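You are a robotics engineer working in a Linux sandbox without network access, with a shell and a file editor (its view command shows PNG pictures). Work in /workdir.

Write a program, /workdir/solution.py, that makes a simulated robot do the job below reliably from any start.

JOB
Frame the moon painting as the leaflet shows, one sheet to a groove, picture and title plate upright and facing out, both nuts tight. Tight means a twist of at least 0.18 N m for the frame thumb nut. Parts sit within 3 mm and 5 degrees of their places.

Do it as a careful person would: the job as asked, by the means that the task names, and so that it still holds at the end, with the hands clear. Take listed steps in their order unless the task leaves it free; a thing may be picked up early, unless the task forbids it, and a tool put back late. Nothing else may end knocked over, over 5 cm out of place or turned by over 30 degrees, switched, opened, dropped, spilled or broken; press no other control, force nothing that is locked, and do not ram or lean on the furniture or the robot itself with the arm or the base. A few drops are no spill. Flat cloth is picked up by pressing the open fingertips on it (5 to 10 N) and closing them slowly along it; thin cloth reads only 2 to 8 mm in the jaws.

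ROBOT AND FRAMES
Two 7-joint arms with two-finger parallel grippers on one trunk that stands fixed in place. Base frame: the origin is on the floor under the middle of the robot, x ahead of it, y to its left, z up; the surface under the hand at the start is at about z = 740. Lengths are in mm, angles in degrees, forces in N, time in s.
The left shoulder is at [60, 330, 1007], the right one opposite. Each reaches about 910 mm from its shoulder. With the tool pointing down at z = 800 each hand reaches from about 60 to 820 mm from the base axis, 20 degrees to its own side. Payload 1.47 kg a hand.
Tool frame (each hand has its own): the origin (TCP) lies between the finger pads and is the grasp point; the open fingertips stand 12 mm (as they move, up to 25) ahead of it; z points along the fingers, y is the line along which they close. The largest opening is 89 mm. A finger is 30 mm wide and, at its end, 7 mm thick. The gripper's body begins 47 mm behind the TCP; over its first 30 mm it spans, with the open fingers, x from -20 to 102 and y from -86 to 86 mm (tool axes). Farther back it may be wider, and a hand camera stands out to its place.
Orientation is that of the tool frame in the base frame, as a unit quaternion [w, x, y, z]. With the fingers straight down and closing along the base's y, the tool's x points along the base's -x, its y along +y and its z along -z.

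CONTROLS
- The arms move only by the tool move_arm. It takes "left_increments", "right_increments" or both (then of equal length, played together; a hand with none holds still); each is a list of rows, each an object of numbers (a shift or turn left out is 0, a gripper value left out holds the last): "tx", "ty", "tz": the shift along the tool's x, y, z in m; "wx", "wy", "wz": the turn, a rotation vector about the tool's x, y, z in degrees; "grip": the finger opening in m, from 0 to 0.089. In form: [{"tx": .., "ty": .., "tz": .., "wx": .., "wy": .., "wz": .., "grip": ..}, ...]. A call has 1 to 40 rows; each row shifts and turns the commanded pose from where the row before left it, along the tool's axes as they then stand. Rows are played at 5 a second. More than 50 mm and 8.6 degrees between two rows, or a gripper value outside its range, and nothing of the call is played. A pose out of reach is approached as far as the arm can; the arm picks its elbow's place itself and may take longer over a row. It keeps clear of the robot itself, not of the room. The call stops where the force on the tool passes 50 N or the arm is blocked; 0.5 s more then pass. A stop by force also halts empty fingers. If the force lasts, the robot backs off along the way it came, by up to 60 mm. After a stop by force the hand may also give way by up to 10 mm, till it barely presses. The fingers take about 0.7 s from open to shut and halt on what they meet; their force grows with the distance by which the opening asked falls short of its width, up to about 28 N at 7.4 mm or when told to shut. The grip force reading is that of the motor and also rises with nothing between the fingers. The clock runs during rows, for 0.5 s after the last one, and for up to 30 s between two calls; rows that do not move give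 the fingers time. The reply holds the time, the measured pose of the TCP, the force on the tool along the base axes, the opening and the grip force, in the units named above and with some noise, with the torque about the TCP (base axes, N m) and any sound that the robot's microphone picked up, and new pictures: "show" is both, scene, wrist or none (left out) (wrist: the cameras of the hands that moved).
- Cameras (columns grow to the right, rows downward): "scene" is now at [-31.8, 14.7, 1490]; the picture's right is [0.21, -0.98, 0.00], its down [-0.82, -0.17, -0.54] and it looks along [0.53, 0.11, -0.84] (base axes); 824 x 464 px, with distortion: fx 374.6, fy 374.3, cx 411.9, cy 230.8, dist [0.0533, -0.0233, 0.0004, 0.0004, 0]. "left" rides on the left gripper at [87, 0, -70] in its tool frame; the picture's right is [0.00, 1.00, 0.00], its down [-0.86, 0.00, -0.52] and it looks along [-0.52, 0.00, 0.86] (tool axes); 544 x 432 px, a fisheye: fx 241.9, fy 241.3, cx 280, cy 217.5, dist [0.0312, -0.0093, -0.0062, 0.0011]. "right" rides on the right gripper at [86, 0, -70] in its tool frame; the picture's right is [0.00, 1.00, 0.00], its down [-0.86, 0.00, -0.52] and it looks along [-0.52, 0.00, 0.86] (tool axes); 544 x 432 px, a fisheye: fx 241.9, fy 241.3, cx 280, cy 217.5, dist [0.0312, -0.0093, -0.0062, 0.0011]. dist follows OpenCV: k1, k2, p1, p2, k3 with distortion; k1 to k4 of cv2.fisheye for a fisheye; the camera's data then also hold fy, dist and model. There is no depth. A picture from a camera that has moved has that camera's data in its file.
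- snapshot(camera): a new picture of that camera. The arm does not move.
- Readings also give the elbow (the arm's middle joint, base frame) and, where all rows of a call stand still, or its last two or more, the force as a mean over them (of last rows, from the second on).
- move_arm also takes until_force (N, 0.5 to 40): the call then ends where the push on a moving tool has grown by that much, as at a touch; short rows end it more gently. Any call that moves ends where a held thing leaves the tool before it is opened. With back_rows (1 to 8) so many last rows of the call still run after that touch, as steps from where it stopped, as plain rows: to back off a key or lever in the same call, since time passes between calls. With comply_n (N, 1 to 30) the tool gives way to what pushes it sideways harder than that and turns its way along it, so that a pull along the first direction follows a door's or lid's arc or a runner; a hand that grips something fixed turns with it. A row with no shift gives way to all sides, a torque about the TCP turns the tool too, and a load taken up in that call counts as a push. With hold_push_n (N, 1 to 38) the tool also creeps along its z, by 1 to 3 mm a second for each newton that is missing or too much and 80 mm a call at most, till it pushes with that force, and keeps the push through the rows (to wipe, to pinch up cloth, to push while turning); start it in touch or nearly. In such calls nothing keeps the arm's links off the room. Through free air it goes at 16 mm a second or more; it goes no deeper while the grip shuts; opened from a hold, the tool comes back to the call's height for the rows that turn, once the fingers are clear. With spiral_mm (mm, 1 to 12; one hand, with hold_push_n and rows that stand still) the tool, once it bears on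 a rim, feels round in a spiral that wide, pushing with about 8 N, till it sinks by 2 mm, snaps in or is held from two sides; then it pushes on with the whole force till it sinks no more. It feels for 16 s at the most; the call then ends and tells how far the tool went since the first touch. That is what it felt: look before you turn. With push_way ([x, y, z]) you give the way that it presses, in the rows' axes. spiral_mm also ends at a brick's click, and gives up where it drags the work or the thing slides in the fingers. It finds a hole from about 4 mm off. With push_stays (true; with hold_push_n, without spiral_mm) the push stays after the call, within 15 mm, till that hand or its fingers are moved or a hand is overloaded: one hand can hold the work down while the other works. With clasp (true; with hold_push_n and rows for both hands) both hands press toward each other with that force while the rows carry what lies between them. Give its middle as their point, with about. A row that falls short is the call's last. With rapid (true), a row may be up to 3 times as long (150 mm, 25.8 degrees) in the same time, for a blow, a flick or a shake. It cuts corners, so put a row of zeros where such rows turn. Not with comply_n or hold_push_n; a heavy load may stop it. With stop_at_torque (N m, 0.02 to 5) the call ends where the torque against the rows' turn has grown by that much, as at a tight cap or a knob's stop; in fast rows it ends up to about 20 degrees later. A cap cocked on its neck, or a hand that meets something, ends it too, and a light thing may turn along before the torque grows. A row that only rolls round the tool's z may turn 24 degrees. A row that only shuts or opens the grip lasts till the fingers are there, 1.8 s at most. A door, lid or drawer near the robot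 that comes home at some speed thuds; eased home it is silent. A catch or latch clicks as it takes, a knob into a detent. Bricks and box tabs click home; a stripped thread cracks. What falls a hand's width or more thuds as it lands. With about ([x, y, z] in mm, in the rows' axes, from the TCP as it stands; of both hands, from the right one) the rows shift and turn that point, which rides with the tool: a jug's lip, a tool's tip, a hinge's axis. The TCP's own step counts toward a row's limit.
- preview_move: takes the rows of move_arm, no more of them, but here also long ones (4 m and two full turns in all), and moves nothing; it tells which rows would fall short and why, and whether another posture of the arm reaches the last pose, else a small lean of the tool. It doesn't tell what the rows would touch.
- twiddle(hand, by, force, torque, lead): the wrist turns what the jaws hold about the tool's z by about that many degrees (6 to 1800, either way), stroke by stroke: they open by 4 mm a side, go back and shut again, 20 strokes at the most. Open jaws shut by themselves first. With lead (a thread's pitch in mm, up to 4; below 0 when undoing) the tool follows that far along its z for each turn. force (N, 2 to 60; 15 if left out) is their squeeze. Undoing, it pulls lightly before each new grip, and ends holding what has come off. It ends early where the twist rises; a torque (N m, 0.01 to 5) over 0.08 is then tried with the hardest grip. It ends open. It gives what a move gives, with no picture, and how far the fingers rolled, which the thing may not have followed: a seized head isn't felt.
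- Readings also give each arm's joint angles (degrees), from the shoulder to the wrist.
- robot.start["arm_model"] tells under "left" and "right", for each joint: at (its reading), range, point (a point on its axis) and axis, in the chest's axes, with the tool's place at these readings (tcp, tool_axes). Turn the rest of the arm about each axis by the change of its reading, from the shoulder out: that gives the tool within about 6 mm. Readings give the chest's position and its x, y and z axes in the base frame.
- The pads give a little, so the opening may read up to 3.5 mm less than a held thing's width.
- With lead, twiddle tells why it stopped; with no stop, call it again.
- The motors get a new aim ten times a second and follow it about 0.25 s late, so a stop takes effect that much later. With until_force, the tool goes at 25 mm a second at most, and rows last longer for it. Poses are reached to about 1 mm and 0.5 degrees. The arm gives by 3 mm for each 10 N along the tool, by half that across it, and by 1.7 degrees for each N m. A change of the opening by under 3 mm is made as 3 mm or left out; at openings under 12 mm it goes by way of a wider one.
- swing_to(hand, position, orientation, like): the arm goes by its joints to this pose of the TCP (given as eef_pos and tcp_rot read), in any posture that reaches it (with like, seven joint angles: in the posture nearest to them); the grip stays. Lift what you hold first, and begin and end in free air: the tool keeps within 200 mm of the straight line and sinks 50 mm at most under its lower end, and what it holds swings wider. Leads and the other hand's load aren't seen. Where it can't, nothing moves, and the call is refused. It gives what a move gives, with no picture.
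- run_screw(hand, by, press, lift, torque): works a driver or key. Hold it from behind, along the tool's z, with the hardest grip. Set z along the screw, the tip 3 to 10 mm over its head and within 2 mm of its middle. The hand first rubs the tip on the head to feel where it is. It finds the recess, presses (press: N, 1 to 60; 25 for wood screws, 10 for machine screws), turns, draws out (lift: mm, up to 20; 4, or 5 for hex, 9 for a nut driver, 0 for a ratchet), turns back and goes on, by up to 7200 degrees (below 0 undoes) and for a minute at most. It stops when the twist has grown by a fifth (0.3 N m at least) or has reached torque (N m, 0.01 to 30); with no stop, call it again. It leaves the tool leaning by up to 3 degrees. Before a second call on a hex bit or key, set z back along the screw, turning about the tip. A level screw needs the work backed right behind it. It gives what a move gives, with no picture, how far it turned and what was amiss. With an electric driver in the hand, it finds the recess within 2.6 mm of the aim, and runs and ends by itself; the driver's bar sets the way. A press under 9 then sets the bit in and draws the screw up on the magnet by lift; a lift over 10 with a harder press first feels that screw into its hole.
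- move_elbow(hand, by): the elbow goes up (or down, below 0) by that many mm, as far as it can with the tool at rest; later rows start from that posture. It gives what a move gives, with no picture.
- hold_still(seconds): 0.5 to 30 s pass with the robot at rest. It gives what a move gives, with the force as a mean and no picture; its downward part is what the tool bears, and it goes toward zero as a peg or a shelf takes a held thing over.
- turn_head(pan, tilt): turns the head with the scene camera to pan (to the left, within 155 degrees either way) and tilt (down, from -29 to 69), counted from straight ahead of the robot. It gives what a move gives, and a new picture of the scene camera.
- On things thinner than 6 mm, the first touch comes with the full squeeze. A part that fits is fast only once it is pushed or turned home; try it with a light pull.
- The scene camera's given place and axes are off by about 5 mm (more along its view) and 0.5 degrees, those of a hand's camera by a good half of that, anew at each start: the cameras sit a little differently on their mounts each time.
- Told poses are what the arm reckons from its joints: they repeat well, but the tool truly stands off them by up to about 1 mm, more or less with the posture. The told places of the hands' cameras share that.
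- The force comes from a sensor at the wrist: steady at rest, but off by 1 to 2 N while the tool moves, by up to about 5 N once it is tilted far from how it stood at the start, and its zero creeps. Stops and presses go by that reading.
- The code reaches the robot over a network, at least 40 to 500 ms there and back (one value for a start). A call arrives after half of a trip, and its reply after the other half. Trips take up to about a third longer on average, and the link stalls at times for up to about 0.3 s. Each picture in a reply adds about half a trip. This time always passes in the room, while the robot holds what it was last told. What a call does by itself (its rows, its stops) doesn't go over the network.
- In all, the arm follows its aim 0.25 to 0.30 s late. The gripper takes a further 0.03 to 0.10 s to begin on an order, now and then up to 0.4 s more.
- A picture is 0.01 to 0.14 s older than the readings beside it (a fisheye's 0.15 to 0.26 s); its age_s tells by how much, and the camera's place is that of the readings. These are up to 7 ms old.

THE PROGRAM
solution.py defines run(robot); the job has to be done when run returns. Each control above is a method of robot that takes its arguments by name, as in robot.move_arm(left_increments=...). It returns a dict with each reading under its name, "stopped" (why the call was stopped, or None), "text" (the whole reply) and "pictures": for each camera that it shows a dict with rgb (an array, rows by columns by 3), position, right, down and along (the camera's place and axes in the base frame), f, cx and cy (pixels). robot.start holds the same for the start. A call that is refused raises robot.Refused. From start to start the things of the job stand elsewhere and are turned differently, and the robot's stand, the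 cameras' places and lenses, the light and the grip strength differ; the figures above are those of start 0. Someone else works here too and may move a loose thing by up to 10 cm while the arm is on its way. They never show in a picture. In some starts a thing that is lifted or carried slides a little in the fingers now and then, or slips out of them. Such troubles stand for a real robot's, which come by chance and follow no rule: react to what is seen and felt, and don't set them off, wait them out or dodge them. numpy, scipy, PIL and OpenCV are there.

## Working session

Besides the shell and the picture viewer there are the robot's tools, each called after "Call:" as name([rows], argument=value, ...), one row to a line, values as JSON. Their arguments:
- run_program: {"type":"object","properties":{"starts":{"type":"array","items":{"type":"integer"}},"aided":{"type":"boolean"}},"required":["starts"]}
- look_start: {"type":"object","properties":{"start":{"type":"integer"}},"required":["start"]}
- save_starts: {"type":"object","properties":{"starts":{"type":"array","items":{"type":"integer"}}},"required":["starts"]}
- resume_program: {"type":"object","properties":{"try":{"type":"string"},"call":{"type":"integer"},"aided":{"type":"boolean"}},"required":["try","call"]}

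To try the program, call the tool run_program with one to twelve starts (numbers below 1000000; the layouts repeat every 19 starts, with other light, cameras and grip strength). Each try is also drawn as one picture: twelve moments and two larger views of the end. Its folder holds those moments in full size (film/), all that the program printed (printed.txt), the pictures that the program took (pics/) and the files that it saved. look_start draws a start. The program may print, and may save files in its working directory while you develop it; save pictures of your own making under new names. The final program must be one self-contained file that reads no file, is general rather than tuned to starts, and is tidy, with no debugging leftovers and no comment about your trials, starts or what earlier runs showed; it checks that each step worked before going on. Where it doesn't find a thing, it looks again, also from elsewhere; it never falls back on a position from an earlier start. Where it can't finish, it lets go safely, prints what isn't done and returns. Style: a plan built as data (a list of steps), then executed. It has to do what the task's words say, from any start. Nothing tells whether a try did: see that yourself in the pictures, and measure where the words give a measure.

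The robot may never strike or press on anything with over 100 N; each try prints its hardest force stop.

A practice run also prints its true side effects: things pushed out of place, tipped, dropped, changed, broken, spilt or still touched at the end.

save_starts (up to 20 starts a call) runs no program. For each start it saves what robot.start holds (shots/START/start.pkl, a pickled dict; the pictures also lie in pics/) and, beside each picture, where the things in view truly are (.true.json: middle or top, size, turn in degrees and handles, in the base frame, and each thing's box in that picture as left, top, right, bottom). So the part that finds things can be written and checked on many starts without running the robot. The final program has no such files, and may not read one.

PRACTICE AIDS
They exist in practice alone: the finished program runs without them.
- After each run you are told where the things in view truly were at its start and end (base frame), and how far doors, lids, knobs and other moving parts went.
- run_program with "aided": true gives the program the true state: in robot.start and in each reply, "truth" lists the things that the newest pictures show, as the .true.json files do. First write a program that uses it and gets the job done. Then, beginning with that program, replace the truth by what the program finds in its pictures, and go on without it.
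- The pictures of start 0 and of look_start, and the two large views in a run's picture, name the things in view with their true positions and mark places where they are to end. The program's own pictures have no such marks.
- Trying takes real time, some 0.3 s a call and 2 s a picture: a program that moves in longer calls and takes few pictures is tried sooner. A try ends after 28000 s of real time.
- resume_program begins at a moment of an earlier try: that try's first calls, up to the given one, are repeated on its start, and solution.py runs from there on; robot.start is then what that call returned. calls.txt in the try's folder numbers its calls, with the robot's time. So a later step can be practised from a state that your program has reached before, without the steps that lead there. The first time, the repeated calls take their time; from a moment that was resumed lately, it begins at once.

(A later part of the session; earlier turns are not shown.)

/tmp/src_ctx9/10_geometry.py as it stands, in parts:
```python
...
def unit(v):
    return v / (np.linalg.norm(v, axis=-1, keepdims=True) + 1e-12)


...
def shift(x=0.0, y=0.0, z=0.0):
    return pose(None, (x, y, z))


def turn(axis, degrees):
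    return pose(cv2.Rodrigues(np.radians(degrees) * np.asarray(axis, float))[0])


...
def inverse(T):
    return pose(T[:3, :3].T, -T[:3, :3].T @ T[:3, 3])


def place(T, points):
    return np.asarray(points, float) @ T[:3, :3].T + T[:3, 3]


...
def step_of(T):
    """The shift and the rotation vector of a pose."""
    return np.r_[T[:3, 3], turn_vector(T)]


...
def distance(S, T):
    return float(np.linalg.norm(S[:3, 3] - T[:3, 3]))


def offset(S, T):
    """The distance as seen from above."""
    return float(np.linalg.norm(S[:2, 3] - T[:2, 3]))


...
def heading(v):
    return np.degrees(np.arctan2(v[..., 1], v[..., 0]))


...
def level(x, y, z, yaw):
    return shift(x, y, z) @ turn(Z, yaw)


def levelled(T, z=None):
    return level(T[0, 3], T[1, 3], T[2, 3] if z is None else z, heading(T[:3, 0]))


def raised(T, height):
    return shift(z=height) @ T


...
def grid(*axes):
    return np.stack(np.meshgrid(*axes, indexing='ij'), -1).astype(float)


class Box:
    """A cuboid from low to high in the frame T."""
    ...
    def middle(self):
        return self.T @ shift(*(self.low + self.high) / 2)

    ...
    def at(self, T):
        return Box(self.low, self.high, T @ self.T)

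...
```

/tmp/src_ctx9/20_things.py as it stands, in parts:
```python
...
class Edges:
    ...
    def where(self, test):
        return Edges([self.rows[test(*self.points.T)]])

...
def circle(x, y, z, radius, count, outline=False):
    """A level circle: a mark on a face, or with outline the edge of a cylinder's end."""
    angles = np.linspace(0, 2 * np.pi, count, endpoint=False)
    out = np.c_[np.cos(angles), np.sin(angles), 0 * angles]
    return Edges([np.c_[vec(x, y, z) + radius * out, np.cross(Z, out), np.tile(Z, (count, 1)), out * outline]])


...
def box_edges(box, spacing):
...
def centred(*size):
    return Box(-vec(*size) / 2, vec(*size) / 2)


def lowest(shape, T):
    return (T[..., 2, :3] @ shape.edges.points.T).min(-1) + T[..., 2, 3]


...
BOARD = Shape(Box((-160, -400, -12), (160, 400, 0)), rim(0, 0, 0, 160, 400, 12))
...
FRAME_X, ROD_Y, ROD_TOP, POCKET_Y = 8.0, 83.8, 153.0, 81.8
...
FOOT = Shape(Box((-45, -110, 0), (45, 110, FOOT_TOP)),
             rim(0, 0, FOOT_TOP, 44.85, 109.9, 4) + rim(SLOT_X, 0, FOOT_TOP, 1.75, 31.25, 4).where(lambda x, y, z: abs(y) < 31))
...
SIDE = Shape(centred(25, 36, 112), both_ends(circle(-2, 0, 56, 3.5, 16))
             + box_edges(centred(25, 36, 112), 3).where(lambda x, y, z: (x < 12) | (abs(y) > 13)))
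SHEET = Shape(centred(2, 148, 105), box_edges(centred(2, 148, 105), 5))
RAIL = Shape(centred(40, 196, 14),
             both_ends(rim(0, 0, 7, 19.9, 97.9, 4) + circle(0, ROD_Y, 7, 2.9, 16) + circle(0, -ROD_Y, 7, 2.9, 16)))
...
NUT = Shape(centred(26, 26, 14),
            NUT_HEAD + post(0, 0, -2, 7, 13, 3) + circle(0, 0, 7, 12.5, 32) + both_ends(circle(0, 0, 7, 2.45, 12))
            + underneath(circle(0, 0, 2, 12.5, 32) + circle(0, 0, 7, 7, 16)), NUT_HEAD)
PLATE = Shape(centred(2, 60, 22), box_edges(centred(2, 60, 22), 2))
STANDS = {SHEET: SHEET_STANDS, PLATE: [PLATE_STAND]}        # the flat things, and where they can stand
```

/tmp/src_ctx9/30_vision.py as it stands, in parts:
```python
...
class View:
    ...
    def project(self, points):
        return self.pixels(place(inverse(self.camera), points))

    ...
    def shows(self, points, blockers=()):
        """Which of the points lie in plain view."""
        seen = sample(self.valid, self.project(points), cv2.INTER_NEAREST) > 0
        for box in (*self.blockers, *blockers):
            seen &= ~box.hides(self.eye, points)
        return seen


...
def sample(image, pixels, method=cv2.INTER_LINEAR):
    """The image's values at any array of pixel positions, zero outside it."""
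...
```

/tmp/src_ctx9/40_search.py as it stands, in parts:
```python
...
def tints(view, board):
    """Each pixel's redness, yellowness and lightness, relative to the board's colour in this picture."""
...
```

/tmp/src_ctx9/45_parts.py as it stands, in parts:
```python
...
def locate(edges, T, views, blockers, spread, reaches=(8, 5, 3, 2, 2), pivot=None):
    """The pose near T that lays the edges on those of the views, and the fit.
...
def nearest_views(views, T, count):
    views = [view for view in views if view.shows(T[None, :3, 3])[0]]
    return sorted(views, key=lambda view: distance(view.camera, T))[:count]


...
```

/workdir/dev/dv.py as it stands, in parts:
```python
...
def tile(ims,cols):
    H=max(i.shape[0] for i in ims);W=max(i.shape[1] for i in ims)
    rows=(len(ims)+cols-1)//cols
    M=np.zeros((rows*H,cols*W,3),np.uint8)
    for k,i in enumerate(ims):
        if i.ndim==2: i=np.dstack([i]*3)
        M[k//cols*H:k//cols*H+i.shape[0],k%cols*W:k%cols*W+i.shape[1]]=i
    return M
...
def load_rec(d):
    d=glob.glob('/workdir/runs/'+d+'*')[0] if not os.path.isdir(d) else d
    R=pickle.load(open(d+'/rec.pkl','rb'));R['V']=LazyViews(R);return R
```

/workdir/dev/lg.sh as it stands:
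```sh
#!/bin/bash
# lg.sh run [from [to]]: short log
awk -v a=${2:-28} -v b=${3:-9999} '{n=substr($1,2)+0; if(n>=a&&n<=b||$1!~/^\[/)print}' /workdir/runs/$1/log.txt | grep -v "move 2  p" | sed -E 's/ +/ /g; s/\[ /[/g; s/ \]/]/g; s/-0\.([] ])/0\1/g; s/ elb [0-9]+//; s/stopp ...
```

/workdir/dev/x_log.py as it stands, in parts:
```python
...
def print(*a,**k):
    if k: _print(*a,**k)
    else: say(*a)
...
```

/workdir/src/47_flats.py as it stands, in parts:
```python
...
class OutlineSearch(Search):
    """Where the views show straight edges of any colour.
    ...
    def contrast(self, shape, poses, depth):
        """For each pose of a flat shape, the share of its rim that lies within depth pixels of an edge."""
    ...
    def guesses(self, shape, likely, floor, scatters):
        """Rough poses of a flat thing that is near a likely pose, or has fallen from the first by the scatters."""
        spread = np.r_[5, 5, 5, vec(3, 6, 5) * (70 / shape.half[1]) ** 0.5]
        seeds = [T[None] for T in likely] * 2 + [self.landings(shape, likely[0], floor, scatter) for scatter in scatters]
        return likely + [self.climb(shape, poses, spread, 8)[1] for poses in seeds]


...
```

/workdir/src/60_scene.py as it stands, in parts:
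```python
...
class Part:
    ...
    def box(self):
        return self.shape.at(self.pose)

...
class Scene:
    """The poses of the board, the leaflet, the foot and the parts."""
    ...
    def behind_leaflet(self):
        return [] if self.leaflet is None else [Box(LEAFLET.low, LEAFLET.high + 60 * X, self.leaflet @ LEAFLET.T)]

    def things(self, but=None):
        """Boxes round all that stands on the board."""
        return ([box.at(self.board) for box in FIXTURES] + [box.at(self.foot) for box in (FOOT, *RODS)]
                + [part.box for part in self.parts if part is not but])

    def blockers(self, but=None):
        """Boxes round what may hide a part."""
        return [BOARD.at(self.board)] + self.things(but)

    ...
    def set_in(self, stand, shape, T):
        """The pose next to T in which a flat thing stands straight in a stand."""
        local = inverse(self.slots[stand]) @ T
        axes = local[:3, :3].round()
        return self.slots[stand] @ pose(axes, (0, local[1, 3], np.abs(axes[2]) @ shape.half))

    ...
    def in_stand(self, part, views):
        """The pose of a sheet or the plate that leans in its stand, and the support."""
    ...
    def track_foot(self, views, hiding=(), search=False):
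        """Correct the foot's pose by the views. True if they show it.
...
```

View /tmp/a.png

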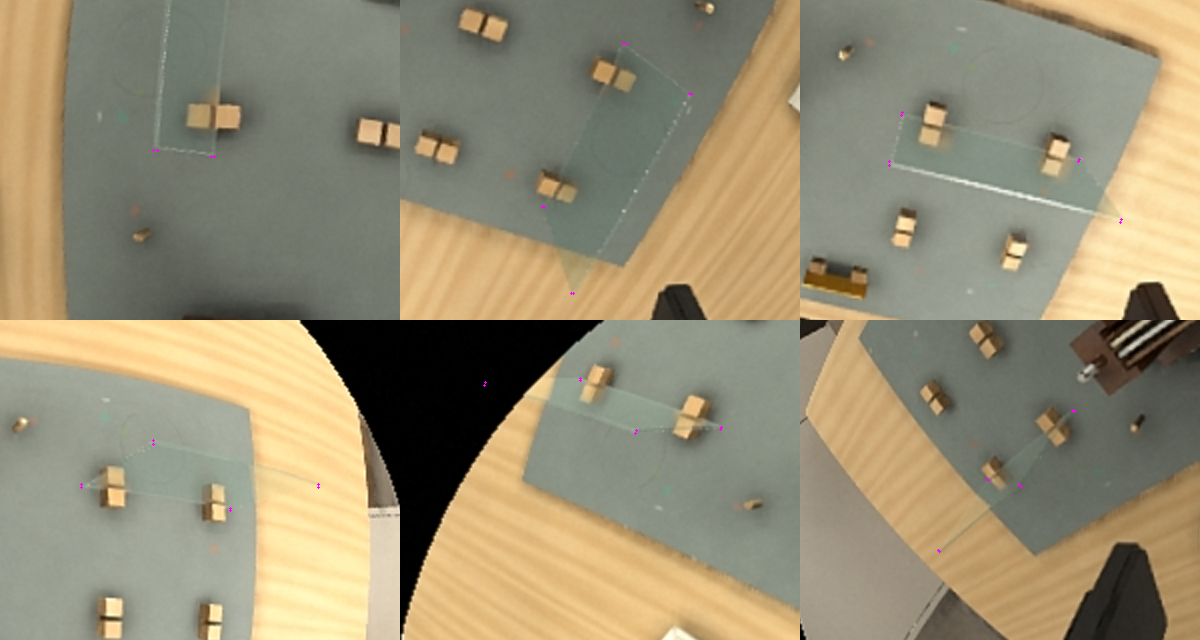

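View /tmp/b.png

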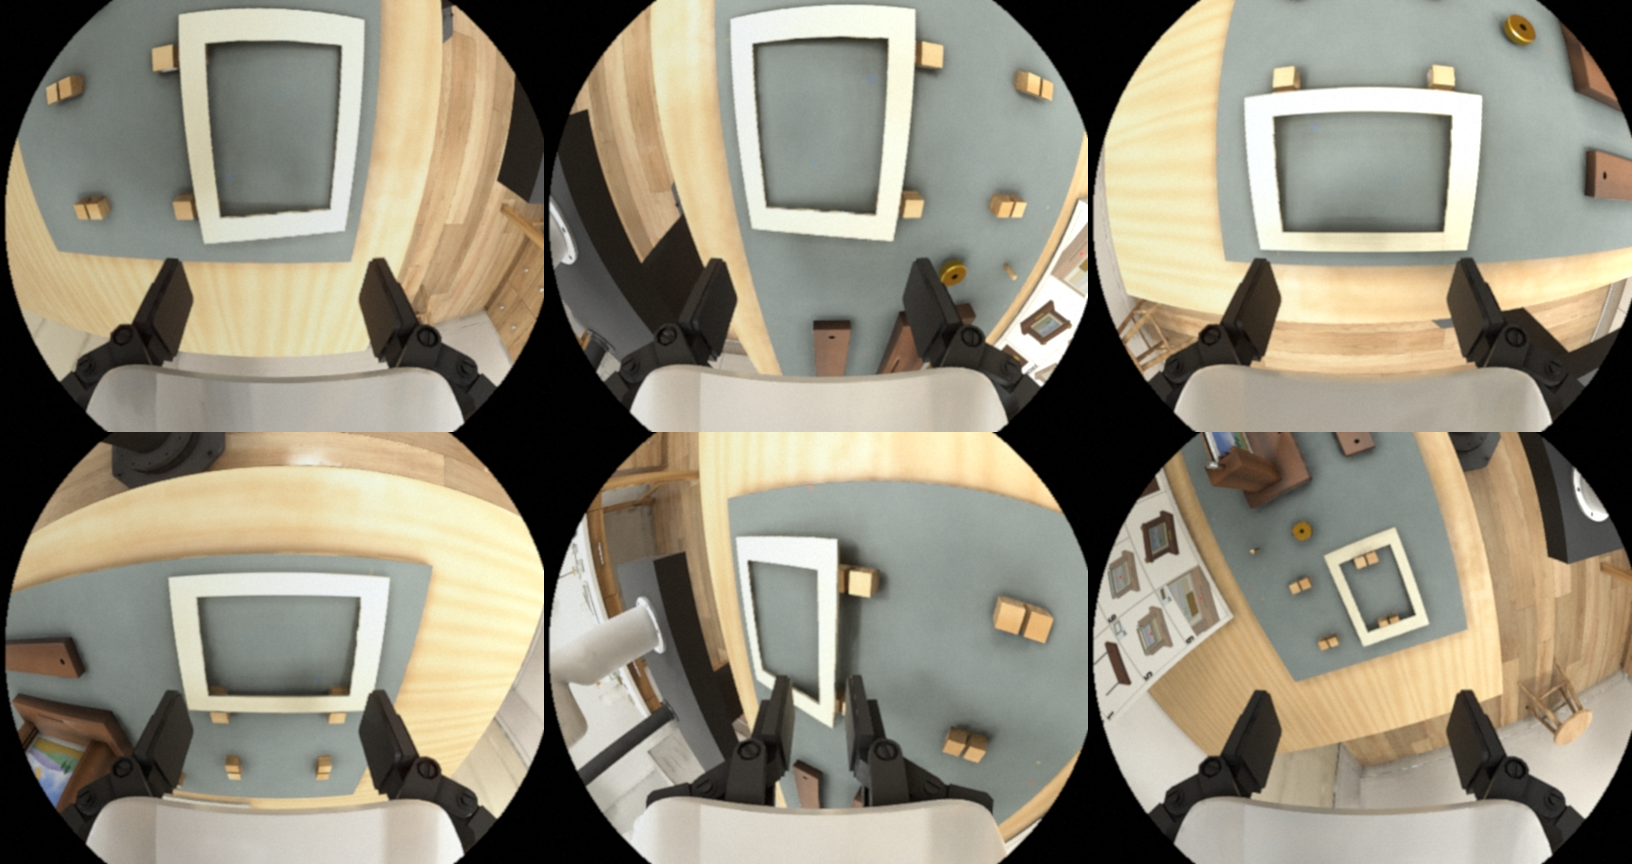

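```bash
cd /workdir/dev; cat > t_faint.py <<'EOF'
from fake import *
SH=dict(side=SIDE,rail=RAIL,nut=NUT,plate=PLATE)
def survey_scene(d):
    R=load_rec(d);V=R['V'][:12];B=R['board'];sc=Scene(B);sc.leaflet=R['leaflet']
    tr={}
    for v in V:
        for t in v.truth: tr[t['name'],tuple(t['centre'])]=t
    sc.track_foot(V,search=True)
    for (n,c),t in tr.items():
        for k,name in (('backing','backing board'),('painting','painting'),('mount','mount'),('pane','pane'),('title','plate')):
            if k in n and not any(p.name==name for p in sc.parts):
                p=Part(name,SH.get(name,SHEET),level(*c,heading(B[:3,0])));p.stand=min(STANDS[p.shape],key=lambda s:offset(sc.slots[s],p.pose));p.pose,_=sc.in_stand(p,nearest_views(V,p.pose,6));sc.parts.append(p)
        if 'side' in n: sc.parts.append(Part('side',SIDE,level(*c,t['yaw'])))
        if 'rail' in n: sc.parts.append(Part('rail',RAIL,level(*c,t['yaw']+90)))
    return R,V,sc
if __name__=='__main__':
  for d in sys.argv[1:]:
    R,V,sc=survey_scene(d);part=next(p for p in sc.parts if p.name=='pane');G=part.pose;sc.parts.remove(part)
    views=nearest_views(V,levelled(G,sc.board[2,3]),6);floor=sc.board[2,3];shape=SHEET
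    tall=[box for box in sc.things(part) if box.middle[2,3]>floor+20]+sc.behind_leaflet()
    low=[BOARD.at(sc.board),FOOT.at(sc.foot)]+[o.box for o in sc.parts if o.shape is RAIL]
    search=OutlineSearch(views,tall,low,[FOOT.at(sc.foot)]);res=[]
    for rough in search.guesses(shape,[raised(G,30),sc.set_in(part.stand,SHEET,G)],floor,(25,25,40,40,60,60,90,90,130,130)):
        T,fit=locate(shape.edges,rough,views,sc.blockers(part),(3,3,3,4,4,4),(4,3,2,2))
        if any(distance(T,o.pose)<5 for o in sc.parts) or not floor-15<lowest(shape,T)<floor+ROD_TOP: continue
        res.append((distance(T,G)<4 and abs(T[:3,0]@G[:3,0])>0.99,fit.support*fit.count/(fit.count+20),search.contrast(shape,T[None],2.5)[0]))
    f=lambda ok,k: max([r[k] for r in res if r[0]==ok],default=0)
    print(d,'true %.2f %.2f  false %.2f %.2f'%(f(True,1),f(True,2),f(False,1),f(False,2)),'sum %.2f %.2f'%tuple(max([r[1]+r[2] for r in res if r[0]==ok],default=0) for ok in (True,False)),flush=True)
EOF
L=($(ls ../runs | grep "^03[3-6]_" )); A=();Bb=(); for i in ${!L[@]}; do if (( i%2 )); then A+=(${L[i]}); else Bb+=(${L[i]}); fi; done; (python3 t_faint.py ${A[@]} > /tmp/f1.txt 2>&1 & python3 t_faint.py ${Bb[@]} > /tmp/f2.txt 2>&1; wait); cat /tmp/f1.txt /tmp/f2.txt | sort
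```

```text
033_start39 true 0.45 0.34  false 0.45 0.54 sum 0.78 0.97
033_start40 true 0.53 0.41  false 0.45 0.53 sum 0.94 0.98
033_start42 true 0.58 0.35  false 0.47 0.53 sum 0.94 1.00
033_start43 true 0.59 0.39  false 0.42 0.51 sum 0.98 0.77
033_start44 true 0.52 0.37  false 0.45 0.54 sum 0.88 0.99
033_start46 true 0.56 0.36  false 0.35 0.53 sum 0.92 0.87
033_start50 true 0.59 0.36  false 0.37 0.56 sum 0.95 0.92
033_start53 true 0.40 0.36  false 0.45 0.56 sum 0.76 1.01
034_start38 true 0.57 0.38  false 0.53 0.58 sum 0.93 1.10
034_start40 true 0.54 0.38  false 0.50 0.53 sum 0.90 0.97
034_start44 true 0.53 0.39  false 0.44 0.53 sum 0.91 0.91
034_start45 true 0.43 0.33  false 0.40 0.54 sum 0.75 0.94
034_start47 true 0.50 0.36  false 0.37 0.55 sum 0.83 0.91
034_start54 true 0.41 0.38  false 0.36 0.54 sum 0.77 0.83
035_start48 true 0.39 0.37  false 0.36 0.52 sum 0.76 0.86
035_start49 true 0.51 0.32  false 0.40 0.52 sum 0.83 0.89
035_start51 true 0.49 0.37  false 0.34 0.55 sum 0.84 0.85
035_start52 true 0.59 0.40  false 0.37 0.55 sum 0.98 0.92
036_start55 true 0.48 0.38  false 0.43 0.56 sum 0.81 0.99
036_start56 true 0.56 0.39  false 0.54 0.57 sum 0.93 1.12
036_start57 true 0.67 0.40  false 0.47 0.57 sum 1.02 0.96
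036_start58 true 0.51 0.36  false 0.50 0.54 sum 0.85 1.03
036_start59 true 0.63 0.36  false 0.39 0.52 sum 0.98 0.84
036_start60 true 0.67 0.41  false 0.47 0.56 sum 1.07 0.94
036_start61 true 0.67 0.36  false 0.36 0.52 sum 1.03 0.86
036_start62 true 0.52 0.39  false 0.45 0.50 sum 0.90 0.85
036_start63 true 0.53 0.38  false 0.43 0.55 sum 0.90 0.93
036_start64 true 0.40 0.37  false 0.42 0.51 sum 0.78 0.93
036_start65 true 0.54 0.40  false 0.44 0.56 sum 0.89 0.89
036_start66 true 0.52 0.38  false 0.42 0.58 sum 0.88 0.94
```

```bash
cd /workdir/dev; W=170 ./lg.sh 036_start62 0 700 | grep "TAKE mount\|LOWER mount\|BEARS\|held v\|SAY\|foot/line" | awk '/TAKE mount/{f=1} f' | cut -c1-150 | awk '/foot\/line/{l=$0;next} /held v/{print l; print; next} {print}' | sed 's/foot\/line_up FOOT//; s/ tilt.*\/[0-9]*$//' | head -64
```

```text
[110] TAKE mount left lean 0>0 slant 0 op 28 w 2 cost 0.0 at [-42.3 290.6 56.3] tilt 2 to [36. 0.7 74.] t0 cpu 39
[122]  v [32] sup 0.95 n 189 d [-0.1 -0.4 0] 0.1 err [-0.2 0.2 -1.]
[122] held v 32 sup 0.86 n 83 x3 d [0 -2.4 0] [0.1 0. -0.1] err [2.6 0.6 -1.2]
[123] LOWER mount False aim [0. 0] at [0.2 -0.5 107.3] turn [-0.1 0 0.1]
[124] BEARS -37 [-0.2, -0.3, 2.1, -0.08, 0.02, -0.01]
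[127]  v [33] sup 0.94 n 189 d [-0.2 -0.3 -0.1] 0.1 err [-0.4 -0.1 -1.1]
[127] held v 33 sup 0.57 n 83 x3 d [0 -0.5 0.] [-0.1 0. -0.2] err [2.9 0.4 -0.4]
[128] LOWER mount False aim [-0.3 1.] at [0.1 0.5 107.3] turn [0. -0.2 0.1]
[129] BEARS 9 [-0.1, 0.2, 2.5, 0.02, 0.02, 0.01]
[132]  v [34] sup 0.99 n 189 d [0.2 0.4 -0.1] 0.0 err [-0.2 0.3 -1.1]
[132] held v 34 sup 0.66 n 83 x3 d [0 0.2 0.] [-0.1 0. -0.2] err [2.6 0.5 -1.1]
[133] LOWER mount False aim [-1.2 0.6] at [-1. 0.5 107.2] turn [0. -0.1 0.3]
[134] BEARS -47 [-0.3, 0.2, 4.2, -0.2, 0.03, -0.02]
[137]  v [35] sup 0.99 n 189 d [-0.1 0. 0] 0.1 err [-0.3 0.3 -1.1]
[137] held v 35 sup 0.67 n 83 x3 d [0 0.1 0] [0.1 0. -0.1] err [2.9 1. -0.9]
[138] LOWER mount False aim [1. 0.8] at [1.5 1.1 107.2] turn [0. -0.2 -0.1]
[139] BEARS 74 [-0.2, 0.3, 2.9, 0.21, 0.02, 0.03]
[142]  v [36] sup 0.99 n 189 d [0 0. 0] 0.0 err [-0.4 0.3 -1.1]
[142] held v 36 sup 0.65 n 83 x3 d [0 -0.2 0] [0.1 0. -0.1] err [2.6 0.9 -1.1]
[143] LOWER mount False aim [1. -0.6] at [1.1 -0.8 107.] turn [0. -0.2 0.]
[144] BEARS -38 [-0.2, 0.4, 2.4, -0.09, 0.0, -0.01]
[147]  v [37] sup 0.95 n 189 d [0. 0 -0.1] 0.1 err [-0.4 0.3 -1.1]
[147] held v 37 sup 0.63 n 83 x3 d [0 -0.2 0.] [0 0. -0.1] err [2.5 1.1 -1.6]
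[148] LOWER mount False aim [-0.5 1.9] at [-0.5 1.6 107.2] turn [-0.1 0.3 0.2]
[149] BEARS 73 [-0.2, -0.5, 2.1, 0.15, 0.04, 0.0]
[152]  v [38] sup 0.95 n 189 d [0.2 -0.5 0] 0.1 err [-0.1 -0.2 -1.1]
[152] held v 38 sup 0.66 n 83 x3 d [0 0. 0] [0.1 0. 0] err [3.5 0.6 -0.6]
[153] LOWER mount False aim [-1.2 -0.6] at [-0.4 -1. 107.1] turn [0.2 -0.1 0.2]
[154] BEARS -9 [0.0, -0.1, 2.4, -0.02, 0.03, -0.01]
[157]  v [39] sup 0.99 n 189 d [-0.1 0.4 0.] 0.1 err [-0.3 0.2 -1.]
[157] held v 39 sup 0.65 n 83 x3 d [0. 0.1 0] [0.1 0. 0.] err [2.9 0.8 -1.1]
[158] LOWER mount False aim [-2.3 0.2] at [-1.6 0 107.] turn [0.1 0 -0.2]
[159] BEARS 55 [-0.2, -0.7, 2.0, 0.11, 0.01, 0.02]
[162]  v [40] sup 0.94 n 189 d [-0.1 0. -0.1] 0.0 err [-0.3 0.2 -1.1]
[162] held v 40 sup 0.65 n 83 x3 d [0 -0.1 0.] [0 0 0] err [2.9 1. -0.9]
[163] LOWER mount False aim [1.7 0] at [2.1 -0.2 107.1] turn [0. 0.1 -0.1]
[164] BEARS -41 [0.5, 0.7, 2.2, -0.09, -0.01, 0.0]
[167]  v [41] sup 0.95 n 189 d [-0.1 0.1 0] 0.1 err [-0.4 0.4 -1.1]
[167] held v 41 sup 0.60 n 83 x3 d [0 -0.1 0.] [-0.1 0 -0.1] err [2.6 0.9 -1.3]
[168] LOWER mount False aim [0.4 1.5] at [1. 1.2 107.2] turn [0.1 0.1 -0.1]
[169] BEARS 76 [-0.4, 0.2, 2.7, 0.2, -0.01, 0.02]
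[172]  v [42] sup 1.00 n 189 d [0.2 -0.2 0] 0.1 err [-0.2 0.2 -1.1]
[172] held v 42 sup 0.66 n 83 x3 d [0 0 0.] [-0.1 0 0] err [3.3 1.3 -1.5]
[173] LOWER mount False aim [-1.9 -1.3] at [-1.8 -1.9 107.2] turn [0. 0.2 -0.1]
[174] BEARS 60 [-0.2, -0.7, 1.8, 0.11, -0.01, 0.0]
[177]  v [43] sup 1.00 n 189 d [-0.2 0.1 0] 0.0 err [-0.4 0.2 -1.1]
[177] held v 43 sup 0.66 n 83 x3 d [0. 0.1 0] [0.1 0. 0.1] err [2.5 0.9 -0.9]
[178] LOWER mount False aim [0.4 -1.5] at [0.6 -2.1 107.1] turn [0. 0 0.1]
[179] BEARS -54 [-0.3, 0.1, 2.1, -0.11, -0.02, -0.02]
[180] SAY mount: the mount does not go in; looking again.
[177]  v [43] sup 1.00 n 189 d [-0.2 0.1 0] 0.0 err [-0.4 0.2 -1.1]
[182] held v 44 sup 0.46 n 83 x3 d [0. 0.3 0.] [-0.1 0 0.2] err [3. 1. -1.6]
[233] TAKE mount left lean 0>0 slant 0 op 28 w 2 cost 0.0 at [-44.7 291. 58.] tilt 5 to [35.7 0.3 74.1] t0 cpu 50
[245]  v [63] sup 0.99 n 189 d [0. 0. -0.1] 0.0 err [-0.4 0.2 -1.1]
[245] held v 63 sup 0.86 n 83 x3 d [0 -2.3 0] [0.1 0. -0.2] err [2.4 1.1 -1.2]
[246] LOWER mount False aim [0. 0] at [0.3 -0.3 107.] turn [0. -0.1 -0.1]
[247] BEARS 50 [-0.3, -0.1, 2.6, 0.13, -0.01, 0.0]
[250]  v [64] sup 0.97 n 189 d [0.3 -0.2 -0.1] 0.0 err [-0.1 0.1 -1.1]
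[250] held v 64 sup 0.60 n 83 x3 d [0 -0.6 0.] [-0.1 0. -0.2] err [3.2 0.9 -1.4]
[251] LOWER mount False aim [-0.9 -0.1] at [-0.8 -0.7 106.8] turn [0. -0.1 0.1]
[252] BEARS 99 [-0.1, -0.3, 2.8, 0.28, 0.03, 0.01]
[255]  v [65] sup 0.98 n 189 d [0. 0.5 -0.1] 0.0 err [-0.1 0.6 -1.1]
[255] held v 65 sup 0.75 n 83 x3 d [0 0. 0.] [0 0. -0.2] err [2.9 1.4 -1.3]
[256] LOWER mount False aim [0.4 -1.2] at [1. -1.6 106.7] turn [-0.1 0. -0.2]
```

```bash
cd /workdir/dev; cat > v1.py <<'EOF'
from dv import *
ims=[]
for d,n in (('036_start62',32),('035_start52',82),('035_start52',43),('034_start54',44),('034_start38',49),('035_start51',180)):
    R=load_rec(d);v=R['V'][n]
    a=cv2.resize(v.rgb[0:340,240:320,::-1],None,fx=3,fy=3,interpolation=cv2.INTER_CUBIC)
    for y in (1,-1):
        for p in v.project(place(v.tool,[[74,y,z] for z in range(12,117,15)]+[[x,y,12] for x in range(20,74,10)])): cv2.circle(a,tuple(int(round(q)) for q in (p-(240,0)+0.5)*3-0.5),1,(255,0,255),-1)
    ims.append(a);print(d,(v.told@v.mount.error)[:3,3]@v.tool[:3,1]-v.tool[:3,3]@v.tool[:3,1],step_of(v.mount.error))
cv2.imwrite('/tmp/a.png',tile(ims,6))
EOF
python3 v1.py; cat > t_tint.py <<'EOF'
from t_faint import *
for d in sys.argv[1:]:
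    R,V,sc=survey_scene(d);part=next(p for p in sc.parts if p.name=='pane');G=part.pose;out=[]
    for v in nearest_views(V,levelled(G,sc.board[2,3]),6):
        fo=abs(unit(v.eye-G[:3,3])@G[:3,0])
        if fo<0.2: continue
        pts,_,a,b=np.split(SHEET.outline.where(lambda x,y,z:x<0).rows,4,axis=1);o=(a+b)*(0,1,1)
        I,O=place(G,pts-7*o),place(G,pts+7*o);ok=v.shows(I,sc.blockers(part))&v.shows(O,sc.things(part))
        t=np.dstack(tints(v,sc.board)).astype(np.float32);D=sample(t,v.project(I[ok]))-sample(t,v.project(O[ok]))
        out.append('%.1f %s'%(fo,(np.median(D,0)*1000).round().astype(int).tolist()))
    print(d,*out)
EOF
python3 t_tint.py 033_start39 033_start53 034_start54 035_start48 036_start55 036_start57 036_start59 036_start64 036_start66
```

```text
036_start62 0.034538512357073614 [-0.29  3.35  0.78 -0.13  0.28 -0.24]
035_start52 -0.2247437074884715 [ 1.81  1.56  1.19 -0.23  0.1  -0.16]
035_start52 -0.22474370748852834 [ 1.81  1.56  1.19 -0.23  0.1  -0.16]
034_start54 0.1437154975727708 [-0.48  0.39 -7.04 -0.08  0.31  0.02]
034_start38 -2.1287448127870903 [-2.26 -0.72 -1.14 -0.36  0.16  0.12]
035_start51 -1.0361267718927252 [-0.43 -1.26  3.01 -0.27 -0.04  0.01]
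033_start39 0.3 [-32, 11, -30] 0.4 [-47, 3, -33] 0.2 [-25, 6, -14] 0.3 [-32, 20, -41] 0.4 [-12, 13, -65]
033_start53 0.2 [-19, 6, 6] 0.4 [-41, 8, -38] 0.4 [-20, 2, -25] 0.2 [-34, 4, -9]
034_start54 0.2 [-28, 10, -13] 0.4 [-45, 9, -36] 0.3 [-20, 2, -29] 0.3 [-26, 4, -23]
035_start48 0.2 [-31, 4, 56] 0.4 [-50, 4, -41] 0.3 [-48, 14, -77] 0.2 [-34, 10, -11] 0.2 [-20, 3, 5]
036_start55 0.2 [-18, 3, -6] 0.4 [-48, 5, -22] 0.3 [-25, 5, -34] 0.2 [-24, 4, -14]
036_start57 0.4 [-53, 7, -19] 0.4 [-45, 5, -27] 0.2 [-20, 2, 8]
036_start59 0.2 [-13, 2, 95] 0.4 [-52, 2, -34] 0.3 [-37, 8, -45] 0.2 [-21, 9, -10]
036_start64 0.2 [-27, 8, 70] 0.4 [-56, 5, -26] 0.3 [-41, 9, -70] 0.2 [-27, -4, -4] 0.3 [-32, 7, -23]
036_start66 0.4 [-43, 7, -39] 0.4 [-39, 10, -62] 0.2 [-20, 0, -5] 0.2 [-28, 9, -16]
```

View /tmp/a.png

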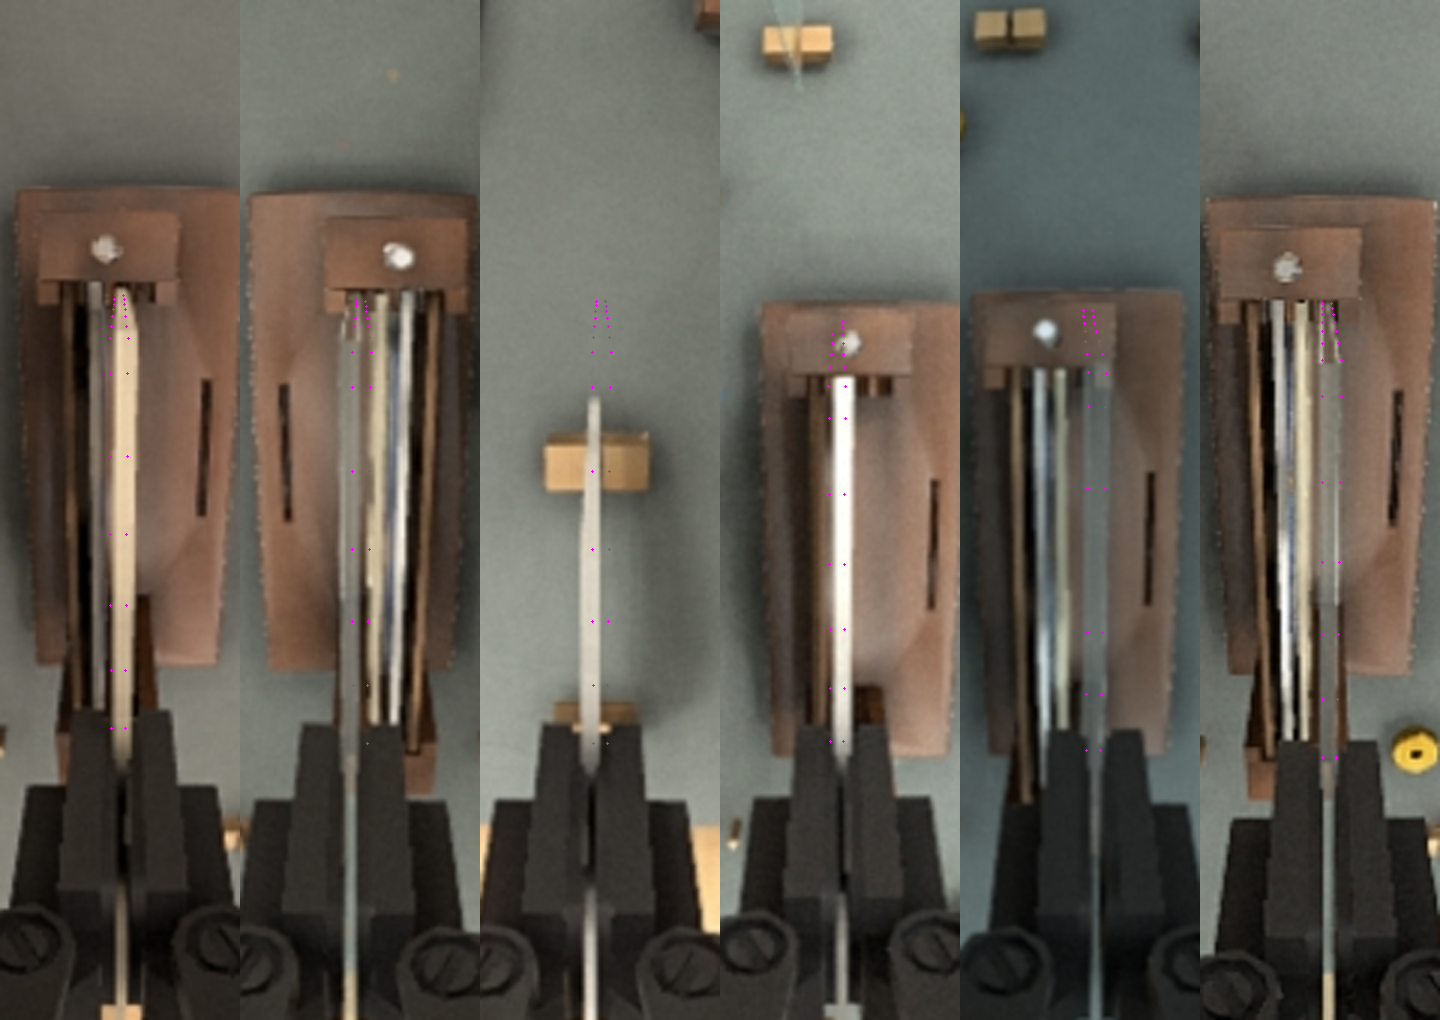

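```bash
cd /workdir/dev; cat > t_held.py <<'EOF'
from dv import *
def jaw_middle(view):
    across = np.arange(-18, 18.01, 0.1)
    shade = sample(view.lab[..., 0], view.project(place(view.tool, grid([15], across, np.arange(-10, 22))[0])))
    slope = np.abs(np.gradient(np.minimum(shade, 40), axis=0))
    echo = sum(np.convolve(row, row, 'same') for row in slope.T)
    near = np.abs(across) < 7
    return across[near][echo[near].argmax()] / 2
for d in sys.argv[1:]:
  for dd in sorted(glob.glob('/workdir/runs/'+d+'*')):
    R=load_rec(dd);out={'left':[],'right':[]};seen=set();last=None
    for r in R['rec']:
        if r['who']=='sight_held' and r['name']=='SHEET' and r['views'][0] not in seen:
            n=r['views'][0];seen.add(n)
            if last==n-1: last=n;continue
            last=n
            v=R['V'][n];bl=[Box(*b) for b in r['blockers']];y=jaw_middle(v);res=[]
            H=inverse(v.tool)@r['T'];ax=H[:3,:3].copy();n0=ax[:,0]*np.sign(ax[1,0]);H=turn(unit(np.cross(n0,Y)),np.degrees(np.arccos(min(1,n0[1]))))@H;H[1,3]=0
            for th in (2,2.4,2.8):
                T,f=locate(box_edges(centred(th,148,105),5),v.tool@shift(y=y)@H,[v],bl,(0.01,0.4,0.01,0.3,0.01,0.3),(3,2,2),r['pivot'])
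                res.append(('%.0f'%(f.support*100),(inverse(v.tool)@T@[0,0,-52*np.sign(T[2,2]),1])[1]-y))
            out[v.hand].append('%.2f(%s %+.1f)'%(y,'/'.join(a[0] for a in res),res[1][1]))
    print(dd[-11:],'L',*out['left'][:3],'R',*out['right'][:3],flush=True)
EOF
(python3 t_held.py 033 034 035 > /tmp/f1.txt 2>&1 & python3 t_held.py 036 > /tmp/f2.txt 2>&1; wait); cat /tmp/f1.txt /tmp/f2.txt
```

```text
033_start39 L 0.40(77/74/74 +0.0) 0.30(65/76/76 -0.1) 0.30(79/76/83 +0.1) R
033_start40 L 0.65(87/85/84 -0.3) 0.60(89/92/96 -0.2) 0.55(88/91/94 -0.2) R
033_start42 L 0.60(82/70/71 +0.0) 0.45(68/83/82 -0.0) 0.35(59/66/85 +0.3) R
033_start43 L 0.15(97/98/88 +0.0) 0.15(71/97/95 -0.0) 0.05(70/97/98 +0.1) R
033_start44 L 0.50(81/76/75 -0.4) 0.55(90/100/98 -0.2) 0.50(100/100/100 -0.3) R
033_start46 L 0.25(67/73/63 +0.2) 0.30(66/82/80 +0.1) 0.20(57/79/95 +0.1) R
033_start50 L -0.05(85/93/97 -0.0) 0.00(62/85/100 -0.0) 0.00(63/92/100 -0.0) R
033_start53 L 0.65(66/82/94 +0.5) 0.80(73/89/93 +0.3) 0.60(61/73/95 +0.3) R
034_start38 L 0.35(89/86/81 +0.1) 0.60(78/86/88 -0.1) 0.25(79/90/89 +0.2) R
034_start40 L 0.75(90/88/83 -0.2) 0.65(89/93/94 -0.2) 0.70(85/85/88 -0.2) R
034_start44 L 0.45(82/82/75 -0.5) 0.50(91/91/93 -0.5) 0.45(67/89/85 -0.4) R
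034_start45 L 0.10(80/86/87 -0.3) 0.15(83/93/96 -0.3) 0.15(82/89/99 -0.2) R
034_start47 L -0.45(92/93/84 -0.1) -0.45(68/95/95 -0.1) -0.50(69/96/91 -0.3) R
034_start54 L 0.80(90/98/91 -0.1) 0.70(64/94/87 +0.1) 0.75(60/98/94 +0.1) R
035_start48 L 0.05(92/96/87 -0.4) 0.05(97/100/100 -0.3) -0.10(95/95/97 -0.1) R
035_start49 L R
035_start51 L -0.20(85/90/84 -0.0) -0.20(95/92/86 -0.1) -0.20(95/93/62 -0.1) R -0.85(64/62/61 -0.3)
035_start52 L -0.20(85/91/86 -0.1) -0.30(62/92/89 +0.1) -0.30(65/94/94 -0.0) R -1.30(76/99/92 -0.2) -1.35(67/75/84 -0.1) -1.30(90/92/76 +0.1)
036_start55 L -0.25(89/89/77 +0.0) -0.30(53/91/93 -0.0) -0.40(65/90/92 +0.1) R
036_start56 L 0.20(77/84/57 -0.1) 0.25(90/95/91 -0.2) 0.20(75/95/90 +0.0) R 1.00(87/90/87 -0.2)
036_start57 L -0.35(82/85/85 -0.1) -0.45(77/83/88 -0.2) R -0.30(93/95/95 -0.2) -0.45(78/76/73 +0.3)
036_start58 L -0.10(77/77/72 -0.2) -0.20(77/100/98 -0.2) -0.15(52/47/45 -0.0) R -0.55(73/72/68 -0.4)
036_start59 L 0.35(83/85/81 -0.2) 0.35(71/94/97 -0.4) R -0.50(60/96/94 -0.1)
036_start60 L -0.20(77/95/89 +0.4) -0.15(80/97/99 -0.2) -0.15(67/73/92 -0.3) R
036_start61 L 0.35(81/81/82 -0.3) 0.25(97/99/96 -0.3) R -0.90(56/69/90 -0.4) -0.95(57/64/76 -0.4)
036_start62 L 0.60(84/99/99 +0.1) 0.50(64/96/93 +0.1) 0.50(62/98/94 +0.1) R 1.45(61/96/92 +0.0) 1.45(90/89/90 -0.0)
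036_start63 L -0.25(83/87/61 +0.3) -0.15(55/86/97 +0.0) -0.30(63/87/89 +0.3) R
036_start64 L -0.20(72/89/71 -0.1) -0.15(66/93/93 -0.1) -0.10(78/95/94 -0.2) R
036_start65 L -0.25(81/82/90 -0.2) -0.20(92/93/94 -0.2) -0.30(89/95/94 -0.1) R
036_start66 L 0.75(67/79/84 -0.2) 0.65(60/76/99 +0.0) 0.70(68/94/98 -0.1) R 1.90(43/39/50 -0.1)
```

```bash
cd /workdir; ls dev; cat dev/x_drop*.py 2>/dev/null | head -60; for r in runs/03[2-6]_*; do grep -B1 "it slipped out" $r/log.txt | grep "left the tool\|op 0" | sed "s#^#${r#runs/} #" | cut -c1-75,118-170; done; grep -h "slipped out" runs/03[2-6]_*/printed.txt | cut -d: -f1 | sort | uniq -c
```

```text
build.sh
cal1.pkl
cal1.py
cal2.py
drift.py
dv.py
e1.py
e2.py
e3.py
e4.py
ed.py
fake.py
fing.py
geo.py
gt_0.pkl
gt_23.pkl
lg.sh
lib0.py
mont.py
scene_19.pkl
scene_20.pkl
scene_21.pkl
scene_23.pkl
scene_24.pkl
scene_25.pkl
scene_26.pkl
scene_27.pkl
scene_30.pkl
scene_33.pkl
scene_34.pkl
scene_35.pkl
t_aims.py
t_board.py
t_cal.py
t_cal2.py
t_col.py
t_faint.py
t_fallen.py
t_flats.py
t_held.py
t_inner.py
t_leaf.py
t_maps.py
t_model.py
t_names.py
t_nut.py
t_pane.py
t_pane2.py
t_parts.py
t_plan.py
t_plate.py
t_scene.py
t_search.py
t_sheetstat.py
t_sheetstat2.py
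t_side.py
t_tint.py
v1.py
x_drop.py
x_log.py
x_noise.py
x_phys.py
x_phys2.py
x_phys3.py
x_probe.py
x_slip.py
x_steps.py
x_survey.py
xlib.py

# dev experiment: let sheets and the plate fall on their way, and record views of where they land
def drop(w,name,k,rng):
    sc=w.scene;step=next(s for s in PLAN if getattr(s,'name','')==name);part=sc.free(name)[0]
    m=w.choose([part],np.array([sc.foot@step.seat]),step.hover,24*(part.shape is SHEET),90)
    w.take(m);h=m.hand
    legs=next(h.ways(raised(m.goal,step.hover+20)@inverse(w.held),gripper_boxes(2)+w.load(h),sc.obstacles(part)+sc.grounds(),sc.airspace()))
    poses=[T for leg in legs for T in leg];n=len(legs[0])
    k=int(k*n) if k<1 else n+int((k-1)*len(legs[1]))
    rows=rows_through(h.aim,poses[:k+1]);rows[-1]['grip']=0.03
    try: h.play(rows+[{}])
    except Slipped: pass
    REC.append(dict(who='drop',name=name,T=h.pose@w.held,views=[len(PICS)]));log('DROP',name,k,n,(inverse(sc.board)@h.pose@w.held)[:3,3])
    w.held=None;sc.parts.remove(part);w.withdraw(h)
def _run(robot):
    w=Worker(robot);w.survey();rng=np.random.default_rng(int(abs(w.scene.board[1,3])*1000)+int(robot.start['pictures']['left']['rgb'].sum()))
    if rng.random()<0.5: jobs=[('backing board',rng.uniform(0,1.25)),('painting',rng.uniform(0,1.25)),('plate',rng.uniform(0,1.5))]
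    else: jobs=[('backing board',rng.uniform(1.45,1.65)),('painting',rng.uniform(1.45,1.65)),('mount',rng.uniform(0,1.2)),('pane',rng.uniform(0,1.2)),('plate',rng.uniform(0,1.3))]
    for name,k in jobs:
        try: drop(w,name,k,rng)
        except Trouble as t: log('TROUBLE',name,t);w.held=None;[w.withdraw(h) for h in w.hands]
    REC.append(dict(who='after',name='',views=[len(PICS)],parts=[(p.name,p.pose) for p in w.scene.parts]))
    w.look_round(w.scene.board)
    for h in w.hands: w.park(h)
033_start39 [185]   t433 l move 4  p [569.9 280.1 808.5] F [-0.1  0.2 -0.4]ed in row 4: the held thing left the tool 
033_start39 [221]   t543 l move 4  p [571.3 278.3 809. ] F [ 0.  -0.1 -0.1]ped in row 4: the held thing left the tool 
033_start39 [309]   t924 l move 14  p [479.2 -31.7 899.9] F [0.3 0.  0. ] Ted in row 5: the held thing left the tool 
035_start49 [50]   t157 l move 4  p [348.  228.7 893.5] F [0.3 0.3 0.1] T [in row 4: the held thing left the tool 
035_start52 [337]   t828 r move 21  p [ 441.  -186.6 1027.1] F [0.3 0.4 0. opped in row 15: the held thing left the tool 
035_start52 [497]   t1348 l move 13  p [530.2  94.7 916.7] F [-1.5  0.5  0.topped in row 6: the held thing left the tool 
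036_start56 [199]   t644 r move 4  p [616.7 -12.7 807.4] F [0.2 0.  0.2] T  in row 4: the held thing left the tool 
036_start58 [108]   t301 l move 20  p [ 508.7  401.2 1026.3] F [-0.1  0.   topped in row 7: the held thing left the tool 
036_start58 [155]   t441 l move 40  p [507.2 402.8 998.9] F [-0.3  0.1  0.6stopped in row 9: the held thing left the tool 
036_start58 [309]   t810 l move 15  p [478.8 110.8 958.8] F [ 0.1 -0.2  0.3opped in row 9: the held thing left the tool 
036_start59 [50]   t178 l move 4  p [434.9 -93.  898.3] F [ 0.5  0.  -0.2] ped in row 4: the held thing left the tool 
036_start59 [51]   t179 l move 6  p [434.9 -93.2 902.8] F [ 0.5  0.  -0.2] d in row 1: the held thing left the tool 
036_start59 [221]   t657 r move 4  p [ 489.3 -210.1  903.4] F [ 0.8  0.6 -0opped in row 4: the held thing left the tool 
036_start60 [58]   t181 l move 15  p [ 473.   111.3 1056. ] F [ 0.1 -0.2 -0stopped in row 13: the held thing left the tool 
036_start63 [123]   t334 l move 20  p [442.3 455.1 988.7] F [ 0.1 -0.2 -0.6pped in row 5: the held thing left the tool 
      2 left nut
      3 left side
      3 mount
      2 pane
      3 right nut
      1 right side
      1 top rail
```

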